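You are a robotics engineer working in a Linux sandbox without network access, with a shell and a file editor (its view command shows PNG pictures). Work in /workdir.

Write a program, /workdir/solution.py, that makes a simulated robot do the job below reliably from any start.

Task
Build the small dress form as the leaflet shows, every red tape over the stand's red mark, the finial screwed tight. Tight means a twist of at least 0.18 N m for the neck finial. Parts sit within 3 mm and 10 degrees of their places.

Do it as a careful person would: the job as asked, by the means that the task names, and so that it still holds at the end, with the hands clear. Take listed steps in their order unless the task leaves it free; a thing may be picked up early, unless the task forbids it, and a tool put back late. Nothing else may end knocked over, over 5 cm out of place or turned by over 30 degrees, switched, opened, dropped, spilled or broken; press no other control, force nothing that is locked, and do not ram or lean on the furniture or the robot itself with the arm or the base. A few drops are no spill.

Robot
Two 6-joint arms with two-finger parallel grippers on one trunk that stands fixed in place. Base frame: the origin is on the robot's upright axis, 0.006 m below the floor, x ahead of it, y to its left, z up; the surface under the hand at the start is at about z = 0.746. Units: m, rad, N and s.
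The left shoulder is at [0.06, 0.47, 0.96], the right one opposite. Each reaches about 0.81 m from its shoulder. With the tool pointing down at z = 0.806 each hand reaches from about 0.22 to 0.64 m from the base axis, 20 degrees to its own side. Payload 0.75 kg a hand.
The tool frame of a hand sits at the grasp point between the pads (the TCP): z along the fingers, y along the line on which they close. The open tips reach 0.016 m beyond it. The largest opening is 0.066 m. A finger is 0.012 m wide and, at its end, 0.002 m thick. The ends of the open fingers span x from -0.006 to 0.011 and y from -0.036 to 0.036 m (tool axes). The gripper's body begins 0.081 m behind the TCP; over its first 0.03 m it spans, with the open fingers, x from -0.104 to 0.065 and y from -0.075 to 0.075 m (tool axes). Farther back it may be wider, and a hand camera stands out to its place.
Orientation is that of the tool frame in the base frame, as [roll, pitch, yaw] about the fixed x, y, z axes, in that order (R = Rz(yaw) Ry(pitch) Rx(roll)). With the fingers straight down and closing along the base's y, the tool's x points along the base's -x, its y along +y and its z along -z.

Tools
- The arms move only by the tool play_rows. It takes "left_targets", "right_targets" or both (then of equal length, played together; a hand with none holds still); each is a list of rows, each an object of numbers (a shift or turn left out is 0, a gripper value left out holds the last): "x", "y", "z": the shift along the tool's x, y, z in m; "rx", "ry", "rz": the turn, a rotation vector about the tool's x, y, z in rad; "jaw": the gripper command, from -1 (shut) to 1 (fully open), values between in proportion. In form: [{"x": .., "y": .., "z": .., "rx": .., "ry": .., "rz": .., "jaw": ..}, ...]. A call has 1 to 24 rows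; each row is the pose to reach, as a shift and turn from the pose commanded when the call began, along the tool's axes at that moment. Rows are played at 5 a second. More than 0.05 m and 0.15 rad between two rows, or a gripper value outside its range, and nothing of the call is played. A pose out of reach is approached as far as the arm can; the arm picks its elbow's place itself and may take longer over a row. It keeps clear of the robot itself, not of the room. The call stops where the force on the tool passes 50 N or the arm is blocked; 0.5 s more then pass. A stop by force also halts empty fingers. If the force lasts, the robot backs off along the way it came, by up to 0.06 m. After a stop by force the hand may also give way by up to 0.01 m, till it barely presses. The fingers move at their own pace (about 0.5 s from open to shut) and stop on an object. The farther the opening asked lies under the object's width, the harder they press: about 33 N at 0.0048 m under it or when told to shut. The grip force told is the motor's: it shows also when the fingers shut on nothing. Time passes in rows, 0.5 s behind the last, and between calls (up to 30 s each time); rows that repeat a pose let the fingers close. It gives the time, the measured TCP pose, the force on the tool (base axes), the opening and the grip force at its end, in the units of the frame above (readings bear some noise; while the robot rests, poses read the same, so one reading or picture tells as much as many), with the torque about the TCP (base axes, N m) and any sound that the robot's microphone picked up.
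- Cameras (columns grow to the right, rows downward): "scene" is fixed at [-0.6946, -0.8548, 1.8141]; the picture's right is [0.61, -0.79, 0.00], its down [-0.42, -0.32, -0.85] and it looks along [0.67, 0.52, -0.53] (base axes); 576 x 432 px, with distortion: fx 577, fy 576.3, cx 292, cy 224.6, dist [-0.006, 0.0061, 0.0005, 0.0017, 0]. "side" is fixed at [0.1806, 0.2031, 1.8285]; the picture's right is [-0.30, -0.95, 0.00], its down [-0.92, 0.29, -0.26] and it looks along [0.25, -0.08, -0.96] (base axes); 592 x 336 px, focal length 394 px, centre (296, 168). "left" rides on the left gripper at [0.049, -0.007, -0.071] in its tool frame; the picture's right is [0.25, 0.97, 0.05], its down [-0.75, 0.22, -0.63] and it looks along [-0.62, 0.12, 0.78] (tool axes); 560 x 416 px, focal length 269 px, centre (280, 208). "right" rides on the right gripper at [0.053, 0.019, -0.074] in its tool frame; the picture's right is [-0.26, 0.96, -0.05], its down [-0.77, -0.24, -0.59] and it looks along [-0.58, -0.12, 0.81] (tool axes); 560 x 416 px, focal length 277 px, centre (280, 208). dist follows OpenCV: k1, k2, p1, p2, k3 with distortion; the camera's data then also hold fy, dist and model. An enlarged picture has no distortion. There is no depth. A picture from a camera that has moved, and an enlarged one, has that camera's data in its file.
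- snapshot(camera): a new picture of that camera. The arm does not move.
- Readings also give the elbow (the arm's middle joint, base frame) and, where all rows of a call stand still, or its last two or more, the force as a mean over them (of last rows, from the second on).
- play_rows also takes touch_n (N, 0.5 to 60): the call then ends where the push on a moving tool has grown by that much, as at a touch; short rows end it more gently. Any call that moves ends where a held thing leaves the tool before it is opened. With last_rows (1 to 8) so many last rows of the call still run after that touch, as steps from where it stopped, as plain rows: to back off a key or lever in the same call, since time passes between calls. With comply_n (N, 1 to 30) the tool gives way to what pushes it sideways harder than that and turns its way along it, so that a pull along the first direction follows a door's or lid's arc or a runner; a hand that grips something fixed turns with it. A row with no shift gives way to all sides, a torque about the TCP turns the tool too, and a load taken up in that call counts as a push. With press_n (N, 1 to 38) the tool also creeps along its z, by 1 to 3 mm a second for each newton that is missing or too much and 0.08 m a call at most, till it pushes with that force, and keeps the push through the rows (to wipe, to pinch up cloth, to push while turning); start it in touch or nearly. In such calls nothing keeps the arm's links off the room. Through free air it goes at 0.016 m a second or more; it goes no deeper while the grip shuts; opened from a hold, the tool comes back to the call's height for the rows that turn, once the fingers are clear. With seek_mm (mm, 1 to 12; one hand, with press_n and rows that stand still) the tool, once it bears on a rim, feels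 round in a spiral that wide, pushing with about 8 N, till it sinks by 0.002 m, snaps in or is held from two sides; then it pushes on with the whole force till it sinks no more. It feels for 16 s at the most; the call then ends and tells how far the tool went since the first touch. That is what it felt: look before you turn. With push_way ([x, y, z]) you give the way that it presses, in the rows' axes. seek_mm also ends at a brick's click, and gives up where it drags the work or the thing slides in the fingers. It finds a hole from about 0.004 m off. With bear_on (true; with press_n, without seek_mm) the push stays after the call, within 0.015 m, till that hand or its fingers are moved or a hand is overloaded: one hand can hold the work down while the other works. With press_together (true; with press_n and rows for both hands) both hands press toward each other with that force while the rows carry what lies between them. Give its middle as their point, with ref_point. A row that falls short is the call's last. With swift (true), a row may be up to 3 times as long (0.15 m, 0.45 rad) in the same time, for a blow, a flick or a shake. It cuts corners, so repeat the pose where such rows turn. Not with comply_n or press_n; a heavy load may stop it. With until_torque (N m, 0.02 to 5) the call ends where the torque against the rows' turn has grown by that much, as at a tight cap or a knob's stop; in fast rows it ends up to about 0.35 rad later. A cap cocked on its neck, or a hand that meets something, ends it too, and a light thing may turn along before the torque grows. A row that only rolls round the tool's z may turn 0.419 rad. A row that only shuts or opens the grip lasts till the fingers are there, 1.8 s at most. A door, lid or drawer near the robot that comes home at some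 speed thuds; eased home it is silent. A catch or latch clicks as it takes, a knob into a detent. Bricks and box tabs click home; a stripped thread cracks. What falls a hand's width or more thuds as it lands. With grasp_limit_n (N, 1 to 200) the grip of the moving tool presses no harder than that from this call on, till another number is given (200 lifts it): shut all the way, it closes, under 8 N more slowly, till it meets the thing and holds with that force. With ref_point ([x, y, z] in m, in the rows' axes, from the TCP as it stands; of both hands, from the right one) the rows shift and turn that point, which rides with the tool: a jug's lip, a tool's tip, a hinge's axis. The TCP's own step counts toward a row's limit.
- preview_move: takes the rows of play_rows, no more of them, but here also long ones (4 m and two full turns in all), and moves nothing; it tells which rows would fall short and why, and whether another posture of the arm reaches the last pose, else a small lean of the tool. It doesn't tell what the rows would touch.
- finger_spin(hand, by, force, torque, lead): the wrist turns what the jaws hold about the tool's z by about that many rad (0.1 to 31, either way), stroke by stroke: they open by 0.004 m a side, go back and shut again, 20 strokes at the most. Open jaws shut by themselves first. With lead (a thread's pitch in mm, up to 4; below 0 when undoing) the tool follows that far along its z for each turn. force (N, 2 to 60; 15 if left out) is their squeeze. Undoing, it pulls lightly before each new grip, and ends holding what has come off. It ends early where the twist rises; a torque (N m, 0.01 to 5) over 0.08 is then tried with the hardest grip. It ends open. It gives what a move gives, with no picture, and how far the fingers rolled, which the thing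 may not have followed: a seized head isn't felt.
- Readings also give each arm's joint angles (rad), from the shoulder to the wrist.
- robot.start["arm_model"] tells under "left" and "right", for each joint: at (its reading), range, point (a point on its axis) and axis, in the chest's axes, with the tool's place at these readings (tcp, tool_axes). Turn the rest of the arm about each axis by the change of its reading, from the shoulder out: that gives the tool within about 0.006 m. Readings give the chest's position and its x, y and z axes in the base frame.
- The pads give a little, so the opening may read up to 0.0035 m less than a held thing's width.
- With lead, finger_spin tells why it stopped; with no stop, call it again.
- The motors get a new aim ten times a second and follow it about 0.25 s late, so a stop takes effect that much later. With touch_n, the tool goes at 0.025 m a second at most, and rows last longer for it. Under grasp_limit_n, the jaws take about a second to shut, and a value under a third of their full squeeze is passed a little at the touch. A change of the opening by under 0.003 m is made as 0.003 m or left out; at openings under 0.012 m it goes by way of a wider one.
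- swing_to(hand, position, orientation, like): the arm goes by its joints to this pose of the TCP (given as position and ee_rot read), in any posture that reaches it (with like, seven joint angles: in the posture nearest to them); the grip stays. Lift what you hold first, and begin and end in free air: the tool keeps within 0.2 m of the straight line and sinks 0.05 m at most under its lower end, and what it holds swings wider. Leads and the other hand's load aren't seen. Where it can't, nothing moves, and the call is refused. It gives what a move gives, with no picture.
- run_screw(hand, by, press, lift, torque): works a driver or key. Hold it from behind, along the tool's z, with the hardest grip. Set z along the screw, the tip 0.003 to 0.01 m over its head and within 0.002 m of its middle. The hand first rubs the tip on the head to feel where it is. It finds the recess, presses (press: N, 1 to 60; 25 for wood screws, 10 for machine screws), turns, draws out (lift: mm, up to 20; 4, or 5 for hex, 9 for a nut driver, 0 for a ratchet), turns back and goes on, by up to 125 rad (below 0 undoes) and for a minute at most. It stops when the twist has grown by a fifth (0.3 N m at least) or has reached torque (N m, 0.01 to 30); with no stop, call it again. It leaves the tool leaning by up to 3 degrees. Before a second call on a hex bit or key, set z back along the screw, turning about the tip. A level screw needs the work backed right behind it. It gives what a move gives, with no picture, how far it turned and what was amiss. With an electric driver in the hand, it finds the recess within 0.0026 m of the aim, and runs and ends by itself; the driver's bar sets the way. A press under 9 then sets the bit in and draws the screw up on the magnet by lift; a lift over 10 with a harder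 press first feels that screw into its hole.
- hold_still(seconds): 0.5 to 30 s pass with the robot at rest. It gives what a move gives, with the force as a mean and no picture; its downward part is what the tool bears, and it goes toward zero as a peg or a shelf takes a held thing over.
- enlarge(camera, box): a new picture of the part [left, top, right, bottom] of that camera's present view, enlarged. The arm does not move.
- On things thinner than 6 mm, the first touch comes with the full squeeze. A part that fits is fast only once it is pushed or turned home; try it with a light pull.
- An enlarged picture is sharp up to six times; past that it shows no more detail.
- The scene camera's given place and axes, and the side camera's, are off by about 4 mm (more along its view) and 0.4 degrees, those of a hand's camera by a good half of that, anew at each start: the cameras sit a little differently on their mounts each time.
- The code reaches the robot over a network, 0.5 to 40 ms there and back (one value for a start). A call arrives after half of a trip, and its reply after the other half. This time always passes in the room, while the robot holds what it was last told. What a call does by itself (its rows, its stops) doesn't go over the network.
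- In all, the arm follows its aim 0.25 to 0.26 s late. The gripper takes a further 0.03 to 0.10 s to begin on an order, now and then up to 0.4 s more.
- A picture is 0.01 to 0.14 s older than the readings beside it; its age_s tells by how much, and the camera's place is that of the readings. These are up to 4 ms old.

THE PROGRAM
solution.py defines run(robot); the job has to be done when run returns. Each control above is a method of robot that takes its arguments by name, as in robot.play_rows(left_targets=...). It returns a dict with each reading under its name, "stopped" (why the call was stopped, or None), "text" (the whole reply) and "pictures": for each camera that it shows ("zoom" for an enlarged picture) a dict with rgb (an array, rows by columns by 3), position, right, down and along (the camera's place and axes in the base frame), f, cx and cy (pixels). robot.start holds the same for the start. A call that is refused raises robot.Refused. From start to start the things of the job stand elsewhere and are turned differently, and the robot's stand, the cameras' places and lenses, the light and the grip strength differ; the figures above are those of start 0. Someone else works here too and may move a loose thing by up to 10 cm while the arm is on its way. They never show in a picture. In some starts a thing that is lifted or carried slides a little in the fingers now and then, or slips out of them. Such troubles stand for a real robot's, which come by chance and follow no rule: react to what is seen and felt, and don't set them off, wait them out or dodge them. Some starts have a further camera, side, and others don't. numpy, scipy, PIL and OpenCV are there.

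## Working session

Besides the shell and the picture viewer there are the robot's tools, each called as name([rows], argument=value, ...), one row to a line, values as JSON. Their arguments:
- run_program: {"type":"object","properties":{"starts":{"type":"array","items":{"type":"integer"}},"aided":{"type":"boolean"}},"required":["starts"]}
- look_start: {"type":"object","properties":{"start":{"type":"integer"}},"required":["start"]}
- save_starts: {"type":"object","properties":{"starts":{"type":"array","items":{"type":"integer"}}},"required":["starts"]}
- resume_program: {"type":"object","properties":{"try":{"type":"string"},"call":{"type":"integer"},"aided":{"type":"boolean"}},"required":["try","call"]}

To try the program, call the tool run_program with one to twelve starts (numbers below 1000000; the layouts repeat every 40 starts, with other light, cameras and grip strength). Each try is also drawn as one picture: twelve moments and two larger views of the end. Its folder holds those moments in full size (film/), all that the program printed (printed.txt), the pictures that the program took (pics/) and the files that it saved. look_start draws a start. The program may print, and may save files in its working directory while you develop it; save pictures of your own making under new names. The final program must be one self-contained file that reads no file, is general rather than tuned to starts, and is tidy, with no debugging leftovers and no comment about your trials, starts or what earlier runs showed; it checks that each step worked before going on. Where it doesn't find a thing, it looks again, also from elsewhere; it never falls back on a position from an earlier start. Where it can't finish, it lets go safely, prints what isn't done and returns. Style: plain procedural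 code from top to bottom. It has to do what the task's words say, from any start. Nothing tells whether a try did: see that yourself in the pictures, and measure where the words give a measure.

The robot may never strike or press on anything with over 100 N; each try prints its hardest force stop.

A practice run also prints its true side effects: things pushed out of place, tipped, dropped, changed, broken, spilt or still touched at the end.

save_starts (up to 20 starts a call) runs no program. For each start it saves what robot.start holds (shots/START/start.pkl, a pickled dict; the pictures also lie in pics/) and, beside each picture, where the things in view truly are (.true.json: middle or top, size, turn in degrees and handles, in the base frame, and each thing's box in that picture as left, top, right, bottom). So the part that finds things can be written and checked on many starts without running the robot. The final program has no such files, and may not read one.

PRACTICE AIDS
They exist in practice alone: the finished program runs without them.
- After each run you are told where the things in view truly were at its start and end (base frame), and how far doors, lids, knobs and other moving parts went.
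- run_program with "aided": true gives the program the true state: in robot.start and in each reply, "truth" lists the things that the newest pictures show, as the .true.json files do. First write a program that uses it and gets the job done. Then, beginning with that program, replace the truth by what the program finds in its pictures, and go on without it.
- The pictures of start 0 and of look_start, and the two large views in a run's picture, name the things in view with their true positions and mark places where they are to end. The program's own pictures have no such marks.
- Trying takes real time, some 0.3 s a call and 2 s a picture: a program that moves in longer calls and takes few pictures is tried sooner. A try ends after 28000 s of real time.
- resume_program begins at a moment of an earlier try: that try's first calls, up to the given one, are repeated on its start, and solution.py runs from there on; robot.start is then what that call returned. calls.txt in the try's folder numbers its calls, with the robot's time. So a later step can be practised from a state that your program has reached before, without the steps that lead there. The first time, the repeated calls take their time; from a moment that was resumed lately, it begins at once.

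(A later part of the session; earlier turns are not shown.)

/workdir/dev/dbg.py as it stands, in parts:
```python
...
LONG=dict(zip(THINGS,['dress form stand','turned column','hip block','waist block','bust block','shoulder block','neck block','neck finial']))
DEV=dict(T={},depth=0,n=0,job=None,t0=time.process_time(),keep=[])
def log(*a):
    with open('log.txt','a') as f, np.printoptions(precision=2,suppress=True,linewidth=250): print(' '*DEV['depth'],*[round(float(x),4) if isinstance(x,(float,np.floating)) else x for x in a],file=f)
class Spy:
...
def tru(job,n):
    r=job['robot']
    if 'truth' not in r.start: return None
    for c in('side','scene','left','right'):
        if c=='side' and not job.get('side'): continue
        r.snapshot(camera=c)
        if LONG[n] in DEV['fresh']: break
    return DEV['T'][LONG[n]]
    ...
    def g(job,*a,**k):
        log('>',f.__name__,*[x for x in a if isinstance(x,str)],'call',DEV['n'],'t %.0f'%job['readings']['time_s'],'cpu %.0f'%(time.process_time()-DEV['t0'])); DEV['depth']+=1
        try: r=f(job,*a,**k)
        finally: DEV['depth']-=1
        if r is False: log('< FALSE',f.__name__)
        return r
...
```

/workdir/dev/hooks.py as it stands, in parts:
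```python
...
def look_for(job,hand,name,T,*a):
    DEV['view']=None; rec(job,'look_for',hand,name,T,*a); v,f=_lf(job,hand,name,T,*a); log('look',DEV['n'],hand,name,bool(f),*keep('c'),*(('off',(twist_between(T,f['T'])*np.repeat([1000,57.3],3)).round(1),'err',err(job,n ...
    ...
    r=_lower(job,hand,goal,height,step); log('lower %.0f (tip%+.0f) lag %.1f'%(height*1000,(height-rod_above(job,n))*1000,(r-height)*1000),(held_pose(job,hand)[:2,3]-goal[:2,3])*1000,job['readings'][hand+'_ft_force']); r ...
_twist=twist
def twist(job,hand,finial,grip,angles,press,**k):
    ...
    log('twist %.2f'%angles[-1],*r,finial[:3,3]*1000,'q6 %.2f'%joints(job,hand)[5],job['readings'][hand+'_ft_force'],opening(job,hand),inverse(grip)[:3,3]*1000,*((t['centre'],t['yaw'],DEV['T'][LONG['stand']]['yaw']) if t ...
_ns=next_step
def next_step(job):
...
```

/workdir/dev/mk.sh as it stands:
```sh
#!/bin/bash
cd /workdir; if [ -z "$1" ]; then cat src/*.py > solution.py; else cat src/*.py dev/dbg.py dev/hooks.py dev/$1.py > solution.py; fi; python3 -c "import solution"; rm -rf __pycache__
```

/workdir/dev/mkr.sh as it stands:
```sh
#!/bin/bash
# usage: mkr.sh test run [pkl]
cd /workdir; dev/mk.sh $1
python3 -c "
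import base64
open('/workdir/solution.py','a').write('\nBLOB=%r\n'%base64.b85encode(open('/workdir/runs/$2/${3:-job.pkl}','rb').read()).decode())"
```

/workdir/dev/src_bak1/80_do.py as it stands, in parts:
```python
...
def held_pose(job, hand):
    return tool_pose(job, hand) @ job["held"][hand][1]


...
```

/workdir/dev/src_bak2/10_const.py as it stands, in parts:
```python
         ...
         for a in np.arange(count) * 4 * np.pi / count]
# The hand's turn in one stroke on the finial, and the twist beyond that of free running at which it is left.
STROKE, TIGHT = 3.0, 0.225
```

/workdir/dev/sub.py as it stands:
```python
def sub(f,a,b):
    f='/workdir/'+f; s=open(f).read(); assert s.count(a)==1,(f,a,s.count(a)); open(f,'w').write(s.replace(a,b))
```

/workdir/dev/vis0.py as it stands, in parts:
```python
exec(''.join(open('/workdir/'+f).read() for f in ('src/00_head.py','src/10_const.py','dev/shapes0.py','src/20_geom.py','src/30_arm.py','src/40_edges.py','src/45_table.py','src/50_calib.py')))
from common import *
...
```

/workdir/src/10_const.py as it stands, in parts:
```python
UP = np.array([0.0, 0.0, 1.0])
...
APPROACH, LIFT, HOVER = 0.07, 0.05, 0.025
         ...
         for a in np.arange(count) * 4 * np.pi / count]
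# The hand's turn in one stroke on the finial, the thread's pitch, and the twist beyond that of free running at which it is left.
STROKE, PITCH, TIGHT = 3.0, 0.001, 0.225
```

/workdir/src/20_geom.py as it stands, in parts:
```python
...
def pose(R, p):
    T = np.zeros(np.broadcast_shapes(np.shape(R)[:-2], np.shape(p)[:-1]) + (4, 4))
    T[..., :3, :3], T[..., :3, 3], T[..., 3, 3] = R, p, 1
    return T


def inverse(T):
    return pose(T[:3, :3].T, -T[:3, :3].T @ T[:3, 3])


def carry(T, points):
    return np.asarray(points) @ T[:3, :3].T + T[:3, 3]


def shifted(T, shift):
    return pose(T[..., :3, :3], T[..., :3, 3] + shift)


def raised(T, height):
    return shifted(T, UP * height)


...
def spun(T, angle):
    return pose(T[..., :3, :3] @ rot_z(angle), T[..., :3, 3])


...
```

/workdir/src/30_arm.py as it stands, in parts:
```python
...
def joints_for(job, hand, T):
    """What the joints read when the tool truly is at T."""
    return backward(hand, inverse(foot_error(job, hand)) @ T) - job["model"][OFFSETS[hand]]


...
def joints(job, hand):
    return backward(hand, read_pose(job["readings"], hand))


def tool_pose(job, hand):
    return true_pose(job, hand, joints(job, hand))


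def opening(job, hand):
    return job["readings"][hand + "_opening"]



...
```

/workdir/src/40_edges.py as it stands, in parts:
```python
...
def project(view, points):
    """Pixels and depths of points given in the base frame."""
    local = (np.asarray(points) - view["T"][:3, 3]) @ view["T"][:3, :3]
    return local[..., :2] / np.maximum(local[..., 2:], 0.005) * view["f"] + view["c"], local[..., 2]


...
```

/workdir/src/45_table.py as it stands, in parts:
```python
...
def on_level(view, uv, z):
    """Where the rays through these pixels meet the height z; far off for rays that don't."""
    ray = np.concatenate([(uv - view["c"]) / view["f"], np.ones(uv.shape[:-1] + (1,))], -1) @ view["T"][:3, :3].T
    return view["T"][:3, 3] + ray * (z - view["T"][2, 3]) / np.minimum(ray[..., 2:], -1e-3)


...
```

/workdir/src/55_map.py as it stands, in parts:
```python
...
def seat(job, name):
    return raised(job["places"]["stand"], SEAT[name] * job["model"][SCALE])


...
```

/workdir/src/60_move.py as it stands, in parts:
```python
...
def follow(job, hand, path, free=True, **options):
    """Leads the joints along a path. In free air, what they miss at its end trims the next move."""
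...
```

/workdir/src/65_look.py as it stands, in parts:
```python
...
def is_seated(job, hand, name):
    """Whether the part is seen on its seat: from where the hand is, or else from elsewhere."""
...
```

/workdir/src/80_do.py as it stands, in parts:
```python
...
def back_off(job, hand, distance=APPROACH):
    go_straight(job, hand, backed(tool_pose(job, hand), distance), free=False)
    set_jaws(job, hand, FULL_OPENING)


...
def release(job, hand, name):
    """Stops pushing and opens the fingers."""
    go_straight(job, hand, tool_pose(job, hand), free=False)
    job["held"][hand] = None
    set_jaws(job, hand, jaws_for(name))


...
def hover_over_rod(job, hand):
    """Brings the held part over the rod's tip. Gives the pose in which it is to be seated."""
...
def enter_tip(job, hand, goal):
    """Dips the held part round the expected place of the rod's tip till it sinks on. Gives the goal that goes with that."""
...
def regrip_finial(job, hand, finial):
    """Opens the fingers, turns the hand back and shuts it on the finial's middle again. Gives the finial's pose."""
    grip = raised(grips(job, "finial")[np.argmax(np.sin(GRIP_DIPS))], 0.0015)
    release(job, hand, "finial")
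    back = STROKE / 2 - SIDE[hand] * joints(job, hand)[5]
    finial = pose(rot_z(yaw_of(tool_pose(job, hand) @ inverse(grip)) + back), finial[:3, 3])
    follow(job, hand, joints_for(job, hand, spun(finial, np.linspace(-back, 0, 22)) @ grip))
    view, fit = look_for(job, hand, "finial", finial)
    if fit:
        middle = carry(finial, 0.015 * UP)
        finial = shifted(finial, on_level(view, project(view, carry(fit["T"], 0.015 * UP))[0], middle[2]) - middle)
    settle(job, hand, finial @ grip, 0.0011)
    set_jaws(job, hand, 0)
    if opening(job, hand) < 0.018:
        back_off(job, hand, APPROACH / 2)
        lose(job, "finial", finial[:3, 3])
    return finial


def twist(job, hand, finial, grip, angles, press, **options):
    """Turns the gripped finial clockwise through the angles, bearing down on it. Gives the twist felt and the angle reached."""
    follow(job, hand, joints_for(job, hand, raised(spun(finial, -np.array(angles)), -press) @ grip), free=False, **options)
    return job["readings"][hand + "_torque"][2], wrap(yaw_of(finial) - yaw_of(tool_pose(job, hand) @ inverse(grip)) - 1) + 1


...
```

```bash
cd /workdir && cut -c1-175 runs/027_start27/log.txt | head -110
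```

```text
 > screw_on left call 1 t 834 cpu 0
  look 4 right stand True 0.97 0.93 off [ 0.2  1.3 -0.7 -0.1  0.1 -2.7] err [ 7.1 -1.7 -0.6 -0.5  0. ]
  in hand 5 finial 0.99 0.45 opening 0.0248 moved [ 0.1  0.3 -0.3 -0.1  0.1  0. ] err [ 6.5 -2.2 -0.   0.   1. ]
  look 6 left neck True 0.98 0.26 off [-0.3  1.6 -0.9  1.5  0.3 87.7] err [ 6.5 -1.4 -1.1 89.9  0. ]
  in hand 9 finial 0.99 0.44 opening 0.0248 moved [ 0.1 -0.4  0.2 -0.   0.1  0. ] err [ 6.7 -1.7  0.8  0.   0. ]
  AT TIP finial left true miss [-0.02  0.94] yaw -0.0
  lower 1 (tip-8) lag 7.3 [-0.45  0.2 ] [8.2, -8.4, 5.8]
  lower 14 (tip+5) lag 0.5 [-0.84  0.01] [-5.8, 7.1, -3.8]
  in hand 17 finial 0.99 0.45 opening 0.0248 moved [-0.   0.1 -0.  -0.2 -0.1  0. ] err [ 6.  -2.5  0.2  0.   0. ]
  AT TIP finial left true miss [1.93 0.02] yaw -0.0
  lower 1 (tip-8) lag 9.4 [ 0.44 -0.73] [7.1, -7.0, 6.8]
  lower 14 (tip+5) lag -0.9 [-0.18 -0.43] [-5.4, 7.4, -3.7]
  in hand 28 finial 0.99 0.45 opening 0.0248 moved [-0.1 -0.1  0.1 -0.2 -0.  -0. ] err [ 5.8 -2.2  1.   0.   0. ]
  AT TIP finial left true miss [-0.95  0.91] yaw -0.0
  lower 1 (tip-8) lag 7.9 [0.68 1.37] [4.6, -4.4, 5.8]
  twist 3.00 0.05 2.9944 [419.8   99.02 996.09] q6 -1.62 [1.2, -2.0, 2.7] 0.0245 [ 2.   -0.06 19.84] [0.414, 0.101, 1.009] 38.0 19.0
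  look 41 left finial True 0.98 1.0 off [ 0.1  0.4 -0.5  0.1  0.1 -1. ] err [ 5.9 -1.6  0.7  0.   0. ]
  ODD 45 play_rows {'stopped': 'stopped in row 3 (left hand): the torque grew by the amount asked; the commanded pose is now the measured one', 'stopped in row 3 (left hand)':
  twist 3.00 -0.04 0.0299 [419.82  99.14 995.61] q6 1.47 [-1.4, 1.2, -1.3] 0.0245 [ 1.92  0.25 20.87] [0.414, 0.101, 1.009] 37.0 19.0
  look 50 left finial True 0.98 1.0 off [ 0.1  0.6 -0.5  0.2 -0.1  0.9] err [ 6.9 -2.2  0.7  0.   0. ]
  twist 0.05 0.04 0.0478 [419.75  99.51 995.61] q6 1.45 [7.5, -8.4, 1.2] 0.0245 [ 2.7  -0.46 20.32]
  twist 0.10 0.05 0.0928 [419.75  99.51 995.61] q6 1.41 [-1.4, 1.4, 2.2] 0.0245 [ 2.7  -0.46 20.32]
  twist 0.15 0.02 0.1418 [419.75  99.51 995.61] q6 1.36 [-5.7, 6.1, -0.1] 0.0245 [ 2.7  -0.46 20.32]
  twist 0.20 0.03 0.1948 [419.75  99.51 995.61] q6 1.30 [-1.6, 2.5, -0.2] 0.0245 [ 2.7  -0.46 20.32]
  twist 0.25 0.02 0.2398 [419.75  99.51 995.61] q6 1.26 [-1.2, 2.5, -0.5] 0.0245 [ 2.7  -0.46 20.32]
  twist 0.30 0.02 0.2908 [419.75  99.51 995.61] q6 1.21 [-0.5, 0.5, 1.3] 0.0245 [ 2.7  -0.46 20.32]
  twist 0.35 0.01 0.3397 [419.75  99.51 995.61] q6 1.16 [1.2, -1.6, 0.5] 0.0245 [ 2.7  -0.46 20.32]
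  twist 0.40 0.04 0.3868 [419.75  99.51 995.61] q6 1.11 [1.2, -1.8, 0.5] 0.0245 [ 2.7  -0.46 20.32]
  twist 0.45 0.02 0.4437 [419.75  99.51 995.61] q6 1.06 [-1.6, 1.0, 0.3] 0.0245 [ 2.7  -0.46 20.32]
  twist 0.50 0.03 0.4917 [419.75  99.51 995.61] q6 1.01 [0.7, -1.9, 0.6] 0.0245 [ 2.7  -0.46 20.32]
  twist 0.55 0.04 0.5387 [419.75  99.51 995.61] q6 0.96 [4.0, -4.8, 10.8] 0.0245 [ 2.7  -0.46 20.32]
  twist 0.60 0.06 0.5927 [419.75  99.51 995.61] q6 0.91 [-3.5, 3.0, 1.3] 0.0245 [ 2.7  -0.46 20.32]
  twist 0.65 0.0 0.6397 [419.75  99.51 995.61] q6 0.86 [3.8, -1.5, 0.9] 0.0245 [ 2.7  -0.46 20.32]
  twist 0.70 0.04 0.6919 [419.75  99.51 995.61] q6 0.81 [1.8, -2.3, 1.4] 0.0245 [ 2.7  -0.46 20.32]
  twist 0.75 0.05 0.7429 [419.75  99.51 995.61] q6 0.76 [-4.3, 4.8, -0.2] 0.0245 [ 2.7  -0.46 20.32]
  look 75 left finial True 0.99 1.0 off [-0.3  0.1 -0.5 -0.1 -0.   0.1] err [ 6.4 -2.4  0.6  0.   0. ]
  ODD 81 play_rows {'stopped': 'stopped in row 3 (left hand): the torque grew by the amount asked; the commanded pose is now the measured one', 'stopped in row 3 (left hand)':
  twist 3.00 -0.01 0.0108 [419.27  99.33 995.61] q6 1.49 [-1.2, -0.1, 4.3] 0.0248 [ 2.64  0.41 22.06] [0.413, 0.102, 1.009] -5.0 19.0
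  look 86 left finial True 0.99 1.0 off [ 0.4  0.3 -0.6 -0.   0.  -1.1] err [ 6.6 -2.3  0.6  0.   0. ]
  twist 0.05 0.02 0.0468 [419.46  99.34 995.61] q6 1.45 [4.3, -5.3, 8.1] 0.0248 [ 1.94  0.53 21.76]
  twist 0.10 0.05 0.0958 [419.46  99.34 995.61] q6 1.40 [-6.2, 6.5, 0.3] 0.0248 [ 1.94  0.53 21.76]
  twist 0.15 0.04 0.1448 [419.46  99.34 995.61] q6 1.35 [-3.5, 2.8, 1.8] 0.0248 [ 1.94  0.53 21.76]
  twist 0.20 0.08 0.2007 [419.46  99.34 995.61] q6 1.30 [0.1, -0.2, 2.8] 0.0248 [ 1.94  0.53 21.76]
  twist 0.25 0.04 0.2438 [419.46  99.34 995.61] q6 1.25 [-4.0, 2.2, 0.6] 0.0248 [ 1.94  0.53 21.76]
  twist 0.30 0.02 0.2928 [419.46  99.34 995.61] q6 1.20 [-2.0, 1.4, 3.3] 0.0248 [ 1.94  0.53 21.76]
  twist 0.35 0.05 0.3438 [419.46  99.34 995.61] q6 1.15 [-2.4, 2.0, 1.4] 0.0248 [ 1.94  0.53 21.76]
  twist 0.40 0.06 0.3927 [419.46  99.34 995.61] q6 1.10 [-2.2, 1.8, 1.4] 0.0248 [ 1.94  0.53 21.76]
  twist 0.45 0.03 0.4417 [419.46  99.34 995.61] q6 1.06 [-5.4, 4.8, -2.1] 0.0248 [ 1.94  0.53 21.76]
  twist 0.50 0.01 0.4917 [419.46  99.34 995.61] q6 1.00 [-6.3, 6.3, -2.3] 0.0248 [ 1.94  0.53 21.76]
  twist 0.55 0.05 0.5467 [419.46  99.34 995.61] q6 0.95 [-7.4, 5.8, -2.1] 0.0248 [ 1.94  0.53 21.76]
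  twist 0.60 0.06 0.5967 [419.46  99.34 995.61] q6 0.90 [-5.0, 6.1, -1.8] 0.0248 [ 1.94  0.53 21.76]
  twist 0.65 0.02 0.6437 [419.46  99.34 995.61] q6 0.85 [-2.7, 3.3, -0.6] 0.0248 [ 1.94  0.53 21.76]
  twist 0.70 0.04 0.6931 [419.46  99.34 995.61] q6 0.80 [-6.7, 7.7, -3.9] 0.0248 [ 1.94  0.53 21.76]
  twist 0.75 0.03 0.7401 [419.46  99.34 995.61] q6 0.76 [-5.7, 6.2, 0.1] 0.0248 [ 1.94  0.53 21.76]
  look 107 left finial True 0.97 1.0 off [ 0.6  0.  -0.6 -0.1  0.   1.2] err [ 7.1 -2.6  0.6  0.   0. ]
  ODD 110 play_rows {'stopped': 'stopped in row 4 (left hand): the torque grew by the amount asked; the commanded pose is now the measured one', 'stopped in row 4 (left hand)'
  twist 3.00 -0.07 0.0939 [419.89  99.1  995.61] q6 1.41 [-0.4, 2.1, 2.0] 0.0248 [ 2.28 -0.25 21.79] [0.413, 0.102, 1.009] -53.0 19.0
  look 115 left finial True 0.98 1.0 off [-0.7  2.2 -0.6 -0.   0.   3.2] err [ 6.2 -2.7  0.5  0.   0. ]
  twist 0.05 0.02 0.0449 [419.01 100.99 995.59] q6 1.46 [3.1, -3.5, 7.0] 0.0248 [ 1.98  0.01 21.66]
  twist 0.10 0.04 0.0999 [419.01 100.99 995.59] q6 1.40 [-0.7, 0.7, 5.6] 0.0248 [ 1.98  0.01 21.66]
  twist 0.15 0.06 0.1509 [419.01 100.99 995.59] q6 1.35 [-2.6, 2.1, 3.9] 0.0248 [ 1.98  0.01 21.66]
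  twist 0.20 -0.02 0.1959 [419.01 100.99 995.59] q6 1.30 [0.1, -1.5, 5.6] 0.0248 [ 1.98  0.01 21.66]
  twist 0.25 0.04 0.2498 [419.01 100.99 995.59] q6 1.25 [0.8, -2.8, 14.3] 0.0248 [ 1.98  0.01 21.66]
  twist 0.30 0.01 0.2988 [419.01 100.99 995.59] q6 1.20 [-5.9, 5.4, 2.6] 0.0248 [ 1.98  0.01 21.66]
  twist 0.35 0.01 0.3519 [419.01 100.99 995.59] q6 1.15 [1.6, -2.0, 13.5] 0.0248 [ 1.98  0.01 21.66]
  twist 0.40 0.02 0.3948 [419.01 100.99 995.59] q6 1.11 [-3.9, 2.9, 4.2] 0.0248 [ 1.98  0.01 21.66]
  twist 0.45 0.03 0.4468 [419.01 100.99 995.59] q6 1.05 [-6.4, 5.9, 2.3] 0.0248 [ 1.98  0.01 21.66]
  twist 0.50 0.06 0.4979 [419.01 100.99 995.59] q6 1.00 [-1.2, 0.8, 5.7] 0.0248 [ 1.98  0.01 21.66]
  twist 0.55 0.05 0.5499 [419.01 100.99 995.59] q6 0.95 [-4.6, 5.9, 2.7] 0.0248 [ 1.98  0.01 21.66]
  twist 0.60 -0.02 0.5991 [419.01 100.99 995.59] q6 0.90 [0.6, -1.0, 11.3] 0.0248 [ 1.98  0.01 21.66]
  twist 0.65 0.04 0.6481 [419.01 100.99 995.59] q6 0.85 [0.1, -0.5, 10.0] 0.0248 [ 1.98  0.01 21.66]
  twist 0.70 0.05 0.6972 [419.01 100.99 995.59] q6 0.80 [0.3, -1.5, 9.9] 0.0248 [ 1.98  0.01 21.66]
  twist 0.75 0.01 0.7472 [419.01 100.99 995.59] q6 0.75 [1.3, -3.4, 15.4] 0.0248 [ 1.98  0.01 21.66]
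  look 139 left finial True 0.98 1.0 off [ 0.4  0.5 -1.1 -0.   0.   0.1] err [ 6.4 -2.5  0.1  0.   0. ]
  ODD 142 play_rows {'stopped': 'stopped in row 9 (left hand): the torque grew by the amount asked; the commanded pose is now the measured one', 'stopped in row 9 (left hand)'
  twist 3.00 -0.03 0.7481 [419.07 100.98 995.59] q6 0.75 [1.1, -0.9, 0.4] 0.0245 [ 3.19  0.06 20.55] [0.413, 0.104, 1.009] -139.0 19.0
  look 147 left finial True 0.99 1.0 off [ 0.3  0.2 -0.9 -0.1  0.  -0.1] err [ 6.3 -2.8  0.2 -0.   0. ]
  twist 0.05 0.02 0.0488 [419.1  100.72 995.47] q6 1.45 [4.0, -5.0, 4.6] 0.0245 [ 2.45 -0.5  22.39]
  twist 0.10 0.0 0.0958 [419.1  100.72 995.47] q6 1.41 [4.2, -4.0, 11.2] 0.0245 [ 2.45 -0.5  22.39]
  twist 0.15 0.01 0.1498 [419.1  100.72 995.47] q6 1.35 [4.4, -4.1, 12.8] 0.0245 [ 2.45 -0.5  22.39]
  twist 0.20 0.02 0.1938 [419.1  100.72 995.47] q6 1.31 [-2.7, 1.2, 5.3] 0.0245 [ 2.45 -0.5  22.39]
  twist 0.25 0.03 0.2457 [419.1  100.72 995.47] q6 1.26 [-0.3, -1.3, 4.9] 0.0245 [ 2.45 -0.5  22.39]
  twist 0.30 0.04 0.2927 [419.1  100.72 995.47] q6 1.21 [-1.0, -0.5, 4.9] 0.0245 [ 2.45 -0.5  22.39]
  twist 0.35 0.03 0.3427 [419.1  100.72 995.47] q6 1.16 [0.2, -1.7, 5.0] 0.0245 [ 2.45 -0.5  22.39]
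  twist 0.40 0.05 0.3977 [419.1  100.72 995.47] q6 1.10 [-3.3, 2.3, 2.9] 0.0245 [ 2.45 -0.5  22.39]
  twist 0.45 -0.01 0.4427 [419.1  100.72 995.47] q6 1.06 [-7.4, 6.8, 0.7] 0.0245 [ 2.45 -0.5  22.39]
  twist 0.50 0.03 0.4938 [419.1  100.72 995.47] q6 1.01 [-7.8, 7.2, -0.2] 0.0245 [ 2.45 -0.5  22.39]
  twist 0.55 0.0 0.5459 [419.1  100.72 995.47] q6 0.96 [-6.3, 6.3, 0.9] 0.0245 [ 2.45 -0.5  22.39]
  twist 0.60 0.0 0.5949 [419.1  100.72 995.47] q6 0.91 [-7.1, 5.7, 1.1] 0.0245 [ 2.45 -0.5  22.39]
  twist 0.65 0.01 0.6422 [419.1  100.72 995.47] q6 0.86 [-9.3, 7.7, 0.3] 0.0245 [ 2.45 -0.5  22.39]
  twist 0.70 0.07 0.6952 [419.1  100.72 995.47] q6 0.81 [1.8, -4.2, 2.4] 0.0245 [ 2.45 -0.5  22.39]
  twist 0.75 0.05 0.7474 [419.1  100.72 995.47] q6 0.75 [3.1, -5.3, 1.4] 0.0245 [ 2.45 -0.5  22.39]
  look 175 left finial True 0.97 1.0 off [ 0.4  0.4 -1.  -0.2 -0.1  1. ] err [ 6.5 -2.8  0.  -0.   0. ]
  ODD 180 play_rows {'stopped': 'stopped in row 3 (left hand): the torque grew by the amount asked; the commanded pose is now the measured one', 'stopped in row 3 (left hand)'
  twist 3.00 -0.03 0.011 [419.2  100.69 995.47] q6 1.49 [-1.5, 1.6, 3.7] 0.0245 [ 2.48 -0.03 22.59] [0.413, 0.104, 1.009] 179.0 19.0
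  look 185 left finial True 0.98 1.0 off [ 0.4  0.5 -0.9 -0.2  0.1 -0.9] err [ 6.6 -2.8  0.1 -0.   0. ]
  twist 0.05 0.0 0.0419 [419.34 100.8  995.47] q6 1.46 [4.8, -3.8, 9.0] 0.0245 [ 2.43 -0.08 23.01]
  twist 0.10 -0.01 0.0938 [419.34 100.8  995.47] q6 1.41 [2.3, -3.7, 8.3] 0.0245 [ 2.43 -0.08 23.01]
  twist 0.15 0.05 0.1428 [419.34 100.8  995.47] q6 1.36 [4.2, -4.8, 14.3] 0.0245 [ 2.43 -0.08 23.01]
  twist 0.20 0.01 0.1917 [419.34 100.8  995.47] q6 1.31 [4.0, -4.8, 13.6] 0.0245 [ 2.43 -0.08 23.01]
  twist 0.25 0.01 0.2476 [419.34 100.8  995.47] q6 1.25 [-3.8, 2.1, 6.2] 0.0245 [ 2.43 -0.08 23.01]
  twist 0.30 0.03 0.2926 [419.34 100.8  995.47] q6 1.21 [-5.5, 4.7, 0.3] 0.0245 [ 2.43 -0.08 23.01]
  twist 0.35 0.04 0.3436 [419.34 100.8  995.47] q6 1.16 [-4.6, 3.5, -0.6] 0.0245 [ 2.43 -0.08 23.01]
  twist 0.40 0.02 0.3978 [419.34 100.8  995.47] q6 1.10 [-8.2, 8.1, -0.3] 0.0245 [ 2.43 -0.08 23.01]
  twist 0.45 0.05 0.4418 [419.34 100.8  995.47] q6 1.06 [-3.2, 1.4, -0.5] 0.0245 [ 2.43 -0.08 23.01]
  twist 0.50 0.05 0.4978 [419.34 100.8  995.47] q6 1.00 [-3.0, 0.1, 4.8] 0.0245 [ 2.43 -0.08 23.01]
  twist 0.55 0.06 0.5408 [419.34 100.8  995.47] q6 0.96 [-3.8, 1.7, 3.8] 0.0245 [ 2.43 -0.08 23.01]
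  twist 0.60 0.05 0.5918 [419.34 100.8  995.47] q6 0.91 [-0.1, -1.4, 5.2] 0.0245 [ 2.43 -0.08 23.01]
  twist 0.65 0.05 0.6457 [419.34 100.8  995.47] q6 0.86 [-0.8, -0.8, 3.8] 0.0245 [ 2.43 -0.08 23.01]
  twist 0.70 0.03 0.695 [419.34 100.8  995.47] q6 0.81 [-5.3, 5.2, -1.1] 0.0245 [ 2.43 -0.08 23.01]
```

```bash
cd /workdir && python3 - <<'EOF'
import sys; sys.path.insert(0,'dev')
from sub import sub
s=open('src/80_do.py').read()
s=s[:s.index('def twist(')]+'''def turn_finial(job, hand, finial, step, free):
    """Turns the gripped finial clockwise by one stroke, in small steps where it resists. Gives the twists felt beyond `free`."""
    grip, angle, felt = inverse(finial) @ tool_pose(job, hand), 0.0, np.zeros(2)
    while angle < STROKE and felt[-3:].mean() < TIGHT and (felt > 0.6 * TIGHT).sum() < 8:
        last, angle = angle, min(angle + (step if felt[-1] < 0.045 and felt[-2] < 0.08 else 0.05), STROKE)
        way = raised(spun(finial, -np.linspace(last, angle, int((angle - last) / 0.14) + 2)[1:]), -0.003) @ grip
        if not follow(job, hand, joints_for(job, hand, way), free=False, until_torque=TIGHT):
            angle = STROKE
        felt = np.r_[felt, job["readings"][hand + "_torque"][2] - free]
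    return felt[2:]


def screw_on(job, hand):
    """Sets the held finial on the stud and turns it till it is tight. Where the pads slip, a little less twist will do."""
    goal = enter_tip(job, hand, hover_over_rod(job, hand))
    job["mounted"].append("finial")
    finial, running, hard_strokes, tight = pose(goal[:3, :3], held_pose(job, hand)[:3, 3]), [0.035] * 3, 0, False
    for _ in range(30):
        free, far = np.median(running), finial[2, 3] > goal[2, 3] + 0.0022
        felt = turn_finial(job, hand, finial, STROKE if far else 0.2, free)
        most = np.convolve(felt, np.ones(3) / 3).max()
        running += list(free + felt[far | (felt < 0.07)])
        tight = most >= TIGHT - 0.01 * min(hard_strokes, 3)
        hard_strokes += most > 0.6 * TIGHT
        if tight or hard_strokes > 6:
            break
        finial = regrip_finial(job, hand, finial)
    release(job, hand, "finial")
    back_off(job, hand, APPROACH / 2)
    if not tight or not is_seated(job, hand, "finial"):
        raise RuntimeError("the finial is not screwed down tight")
'''
open('src/80_do.py','w').write(s)
sub('src/80_do.py','''    view, fit = look_for(job, hand, "finial", finial)
    if fit:
        middle = carry(finial, 0.015 * UP)
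        finial = shifted(finial, on_level(view, project(view, carry(fit["T"], 0.015 * UP))[0], middle[2]) - middle)
''','''    fit = look_for(job, hand, "finial", finial)[1]
    if fit:
        finial = shifted(finial, carry(fit["T"] - finial, 0.015 * UP))
''')
sub('src/10_const.py','''# The hand's turn in one stroke on the finial, the thread's pitch, and the twist beyond that of free running at which it is left.
STROKE, PITCH, TIGHT = 3.0, 0.001, 0.225''','''# The hand's turn in one stroke on the finial, and the twist beyond that of free running at which it is left.
STROKE, TIGHT = 3.0, 0.21''')
s=open('dev/hooks.py').read()
a,b=s.index('_twist=twist'),s.index('_ns=next_step')
s=s[:a]+'''_turn=turn_finial
def turn_finial(job,hand,finial,step,free):
    q=joints(job,hand)[5]; g=(tool_pose(job,hand)[:3,3]-finial[:3,3])*1000; r=_turn(job,hand,finial,step,free); t=tru(job,'finial')
    log('STROKE',DEV['n'],'%.2f'%abs(q-joints(job,hand)[5]),'above %.1f'%((finial[2,3]-seat(job,'finial')[2,3])*1000),'free',free,'felt',(r*100).round().astype(int)[-16:],opening(job,hand),'z %.1f'%g[2],*((t['centre'],t['yaw'],DEV['T'][LONG['stand']]['yaw']) if t else ())); return r
'''+s[b:]
open('dev/hooks.py','w').write(s)
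EOF
dev/mkr.sh t11 026_start27 job592.pkl
```

```text
(no output)
```

resume_program(try="026_start27", call=592, aided=true)

```text
start 27: the program ran to its end; ended at 1135 s after 203 calls; force stops 0; side effects: none; picture: runs/028_start27/film.png
truly, at the start (base frame, m): dress form stand middle [0.489, 0.029, 0.867], turned 19.0 degrees; turned column middle [0.475, 0.174, 0.761], turned -104.0 degrees; hip block middle [0.287, -0.303, 0.761], turned 156.0 degrees; waist block middle [0.33, 0.059, 0.758], turned 95.0 degrees; bust block middle [0.329, 0.302, 0.757], turned -55.0 degrees; shoulder block middle [0.372, -0.166, 0.754], turned -146.0 degrees; neck block middle [0.571, -0.16, 0.747], turned -135.0 degrees; neck finial middle [0.291, -0.048, 0.752], turned -104.0 degrees; grey thread cone middle [0.633, -0.311, 0.8], turned 32.0 degrees; dress form leaflet middle [0.68, 0.21, 0.862], turned -90.0 degrees; pencil cup middle [0.725, -0.159, 0.785], turned -73.0 degrees; floss box middle [0.327, -0.547, 0.746], turned -43.0 degrees
truly, at the end (base frame, m): dress form stand middle [0.413, 0.102, 0.867], turned 18.0 degrees; turned column middle [0.412, 0.101, 0.781], turned -116.0 degrees; hip block middle [0.412, 0.104, 0.828], turned 17.0 degrees; waist block middle [0.412, 0.103, 0.873], turned 17.0 degrees; bust block middle [0.413, 0.099, 0.914], turned 16.0 degrees; shoulder block middle [0.413, 0.101, 0.951], turned 17.0 degrees; neck block middle [0.413, 0.102, 0.978], turned 16.0 degrees; neck finial middle [0.413, 0.102, 1.002], turned 122.0 degrees; floss box middle [0.327, -0.547, 0.746], turned -43.0 degrees
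built
```

```bash
cd /workdir && grep -v "look.*True\|in hand" runs/028_start27/log.txt | cut -c1-175 | head -60; tail -3 runs/028_start27/log.txt
```

```text
 > screw_on left call 1 t 834 cpu 0
  AT TIP finial left true miss [-0.01  1.04] yaw -0.0
  lower 1 (tip-8) lag 6.2 [-0.18  0.02] [7.3, -7.7, 7.0]
  lower 14 (tip+5) lag -0.9 [-0.51  0.33] [-6.9, 7.2, -3.7]
  AT TIP finial left true miss [ 1.97 -0.05] yaw -0.0
  lower 1 (tip-8) lag 8.6 [ 0.34 -0.35] [4.8, -5.9, 5.6]
  lower 14 (tip+5) lag -0.3 [ 0.66 -0.57] [-6.9, 7.7, -3.5]
  AT TIP finial left true miss [-1.04  0.96] yaw -0.0
  lower 1 (tip-8) lag 6.5 [-1.04  0.88] [6.6, -5.6, 6.2]
  STROKE 29 2.99 above 7.4 free 0.035 felt [-2] 0.0248 z 20.2 [0.411, 0.102, 1.009] 33.0 20.0
  STROKE 39 2.99 above 7.4 free 0.035 felt [-2] 0.0248 z 21.2 [0.411, 0.103, 1.009] -138.0 20.0
  STROKE 46 2.98 above 6.7 free 0.035 felt [-1] 0.0245 z 21.9 [0.411, 0.102, 1.008] 51.0 20.0
  STROKE 53 2.98 above 6.4 free 0.0325 felt [-2] 0.0248 z 20.6 [0.411, 0.102, 1.008] -120.0 20.0
  STROKE 60 2.98 above 6.1 free 0.03 felt [-4] 0.0248 z 22.6 [0.411, 0.102, 1.007] 69.0 20.0
  STROKE 72 2.99 above 5.2 free 0.025 felt [2] 0.0245 z 21.8 [0.411, 0.102, 1.007] -102.0 20.0
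  STROKE 81 2.99 above 5.0 free 0.03 felt [1] 0.0245 z 20.9 [0.412, 0.102, 1.006] 87.0 19.0
  STROKE 89 2.98 above 4.3 free 0.0325 felt [2] 0.0245 z 21.7 [0.412, 0.102, 1.006] -85.0 19.0
  STROKE 96 2.99 above 3.9 free 0.035 felt [0] 0.0248 z 22.2 [0.412, 0.102, 1.005] 103.0 19.0
  STROKE 105 2.98 above 3.3 free 0.035 felt [4] 0.0248 z 21.8 [0.413, 0.102, 1.005] -67.0 18.0
  STROKE 113 2.99 above 2.6 free 0.035 felt [2] 0.0245 z 20.9 [0.413, 0.102, 1.004] 122.0 18.0
  STROKE 122 2.99 above 2.7 free 0.035 felt [-2] 0.0245 z 20.5 [0.413, 0.102, 1.004] -49.0 18.0
  STROKE 131 2.98 above 1.8 free 0.035 felt [2] 0.0248 z 21.5 [0.413, 0.102, 1.003] 139.0 18.0
  STROKE 152 2.98 above 1.4 free 0.035 felt [ 2  2 -4  0  2 -1  0 -2  0 -1  0  2  0  0 -2] 0.0248 z 20.9 [0.413, 0.102, 1.003] -32.0 18.0
  STROKE 176 2.98 above 1.0 free 0.04 felt [-2  1 -3  1 -5  0 -4  0 -4  5  1 -3  5  0  3  1] 0.0245 z 20.9 [0.413, 0.102, 1.002] 158.0 18.0
  STROKE 193 0.63 above 0.3 free 0.04 felt [ 7 11  9 14 16 15 15 20 23 24] 0.0245 z 21.0 [0.413, 0.102, 1.002] 122.0 18.0
 > clear_hands call 198 t 1123 cpu 2
  STROKE 193 0.63 above 0.3 free 0.04 felt [ 7 11  9 14 16 15 15 20 23 24] 0.0245 z 21.0 [0.413, 0.102, 1.002] 122.0 18.0
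  look 198 left finial True 0.97 1.0 off [-1.8  5.1  0.3  0.2 -0.1  2.2] err [ 6.  -1.9  0.7 -0.   0. ]
 > clear_hands call 198 t 1123 cpu 2
```

```bash
cd /workdir && dev/mk.sh t10
```

```text
(no output)
```

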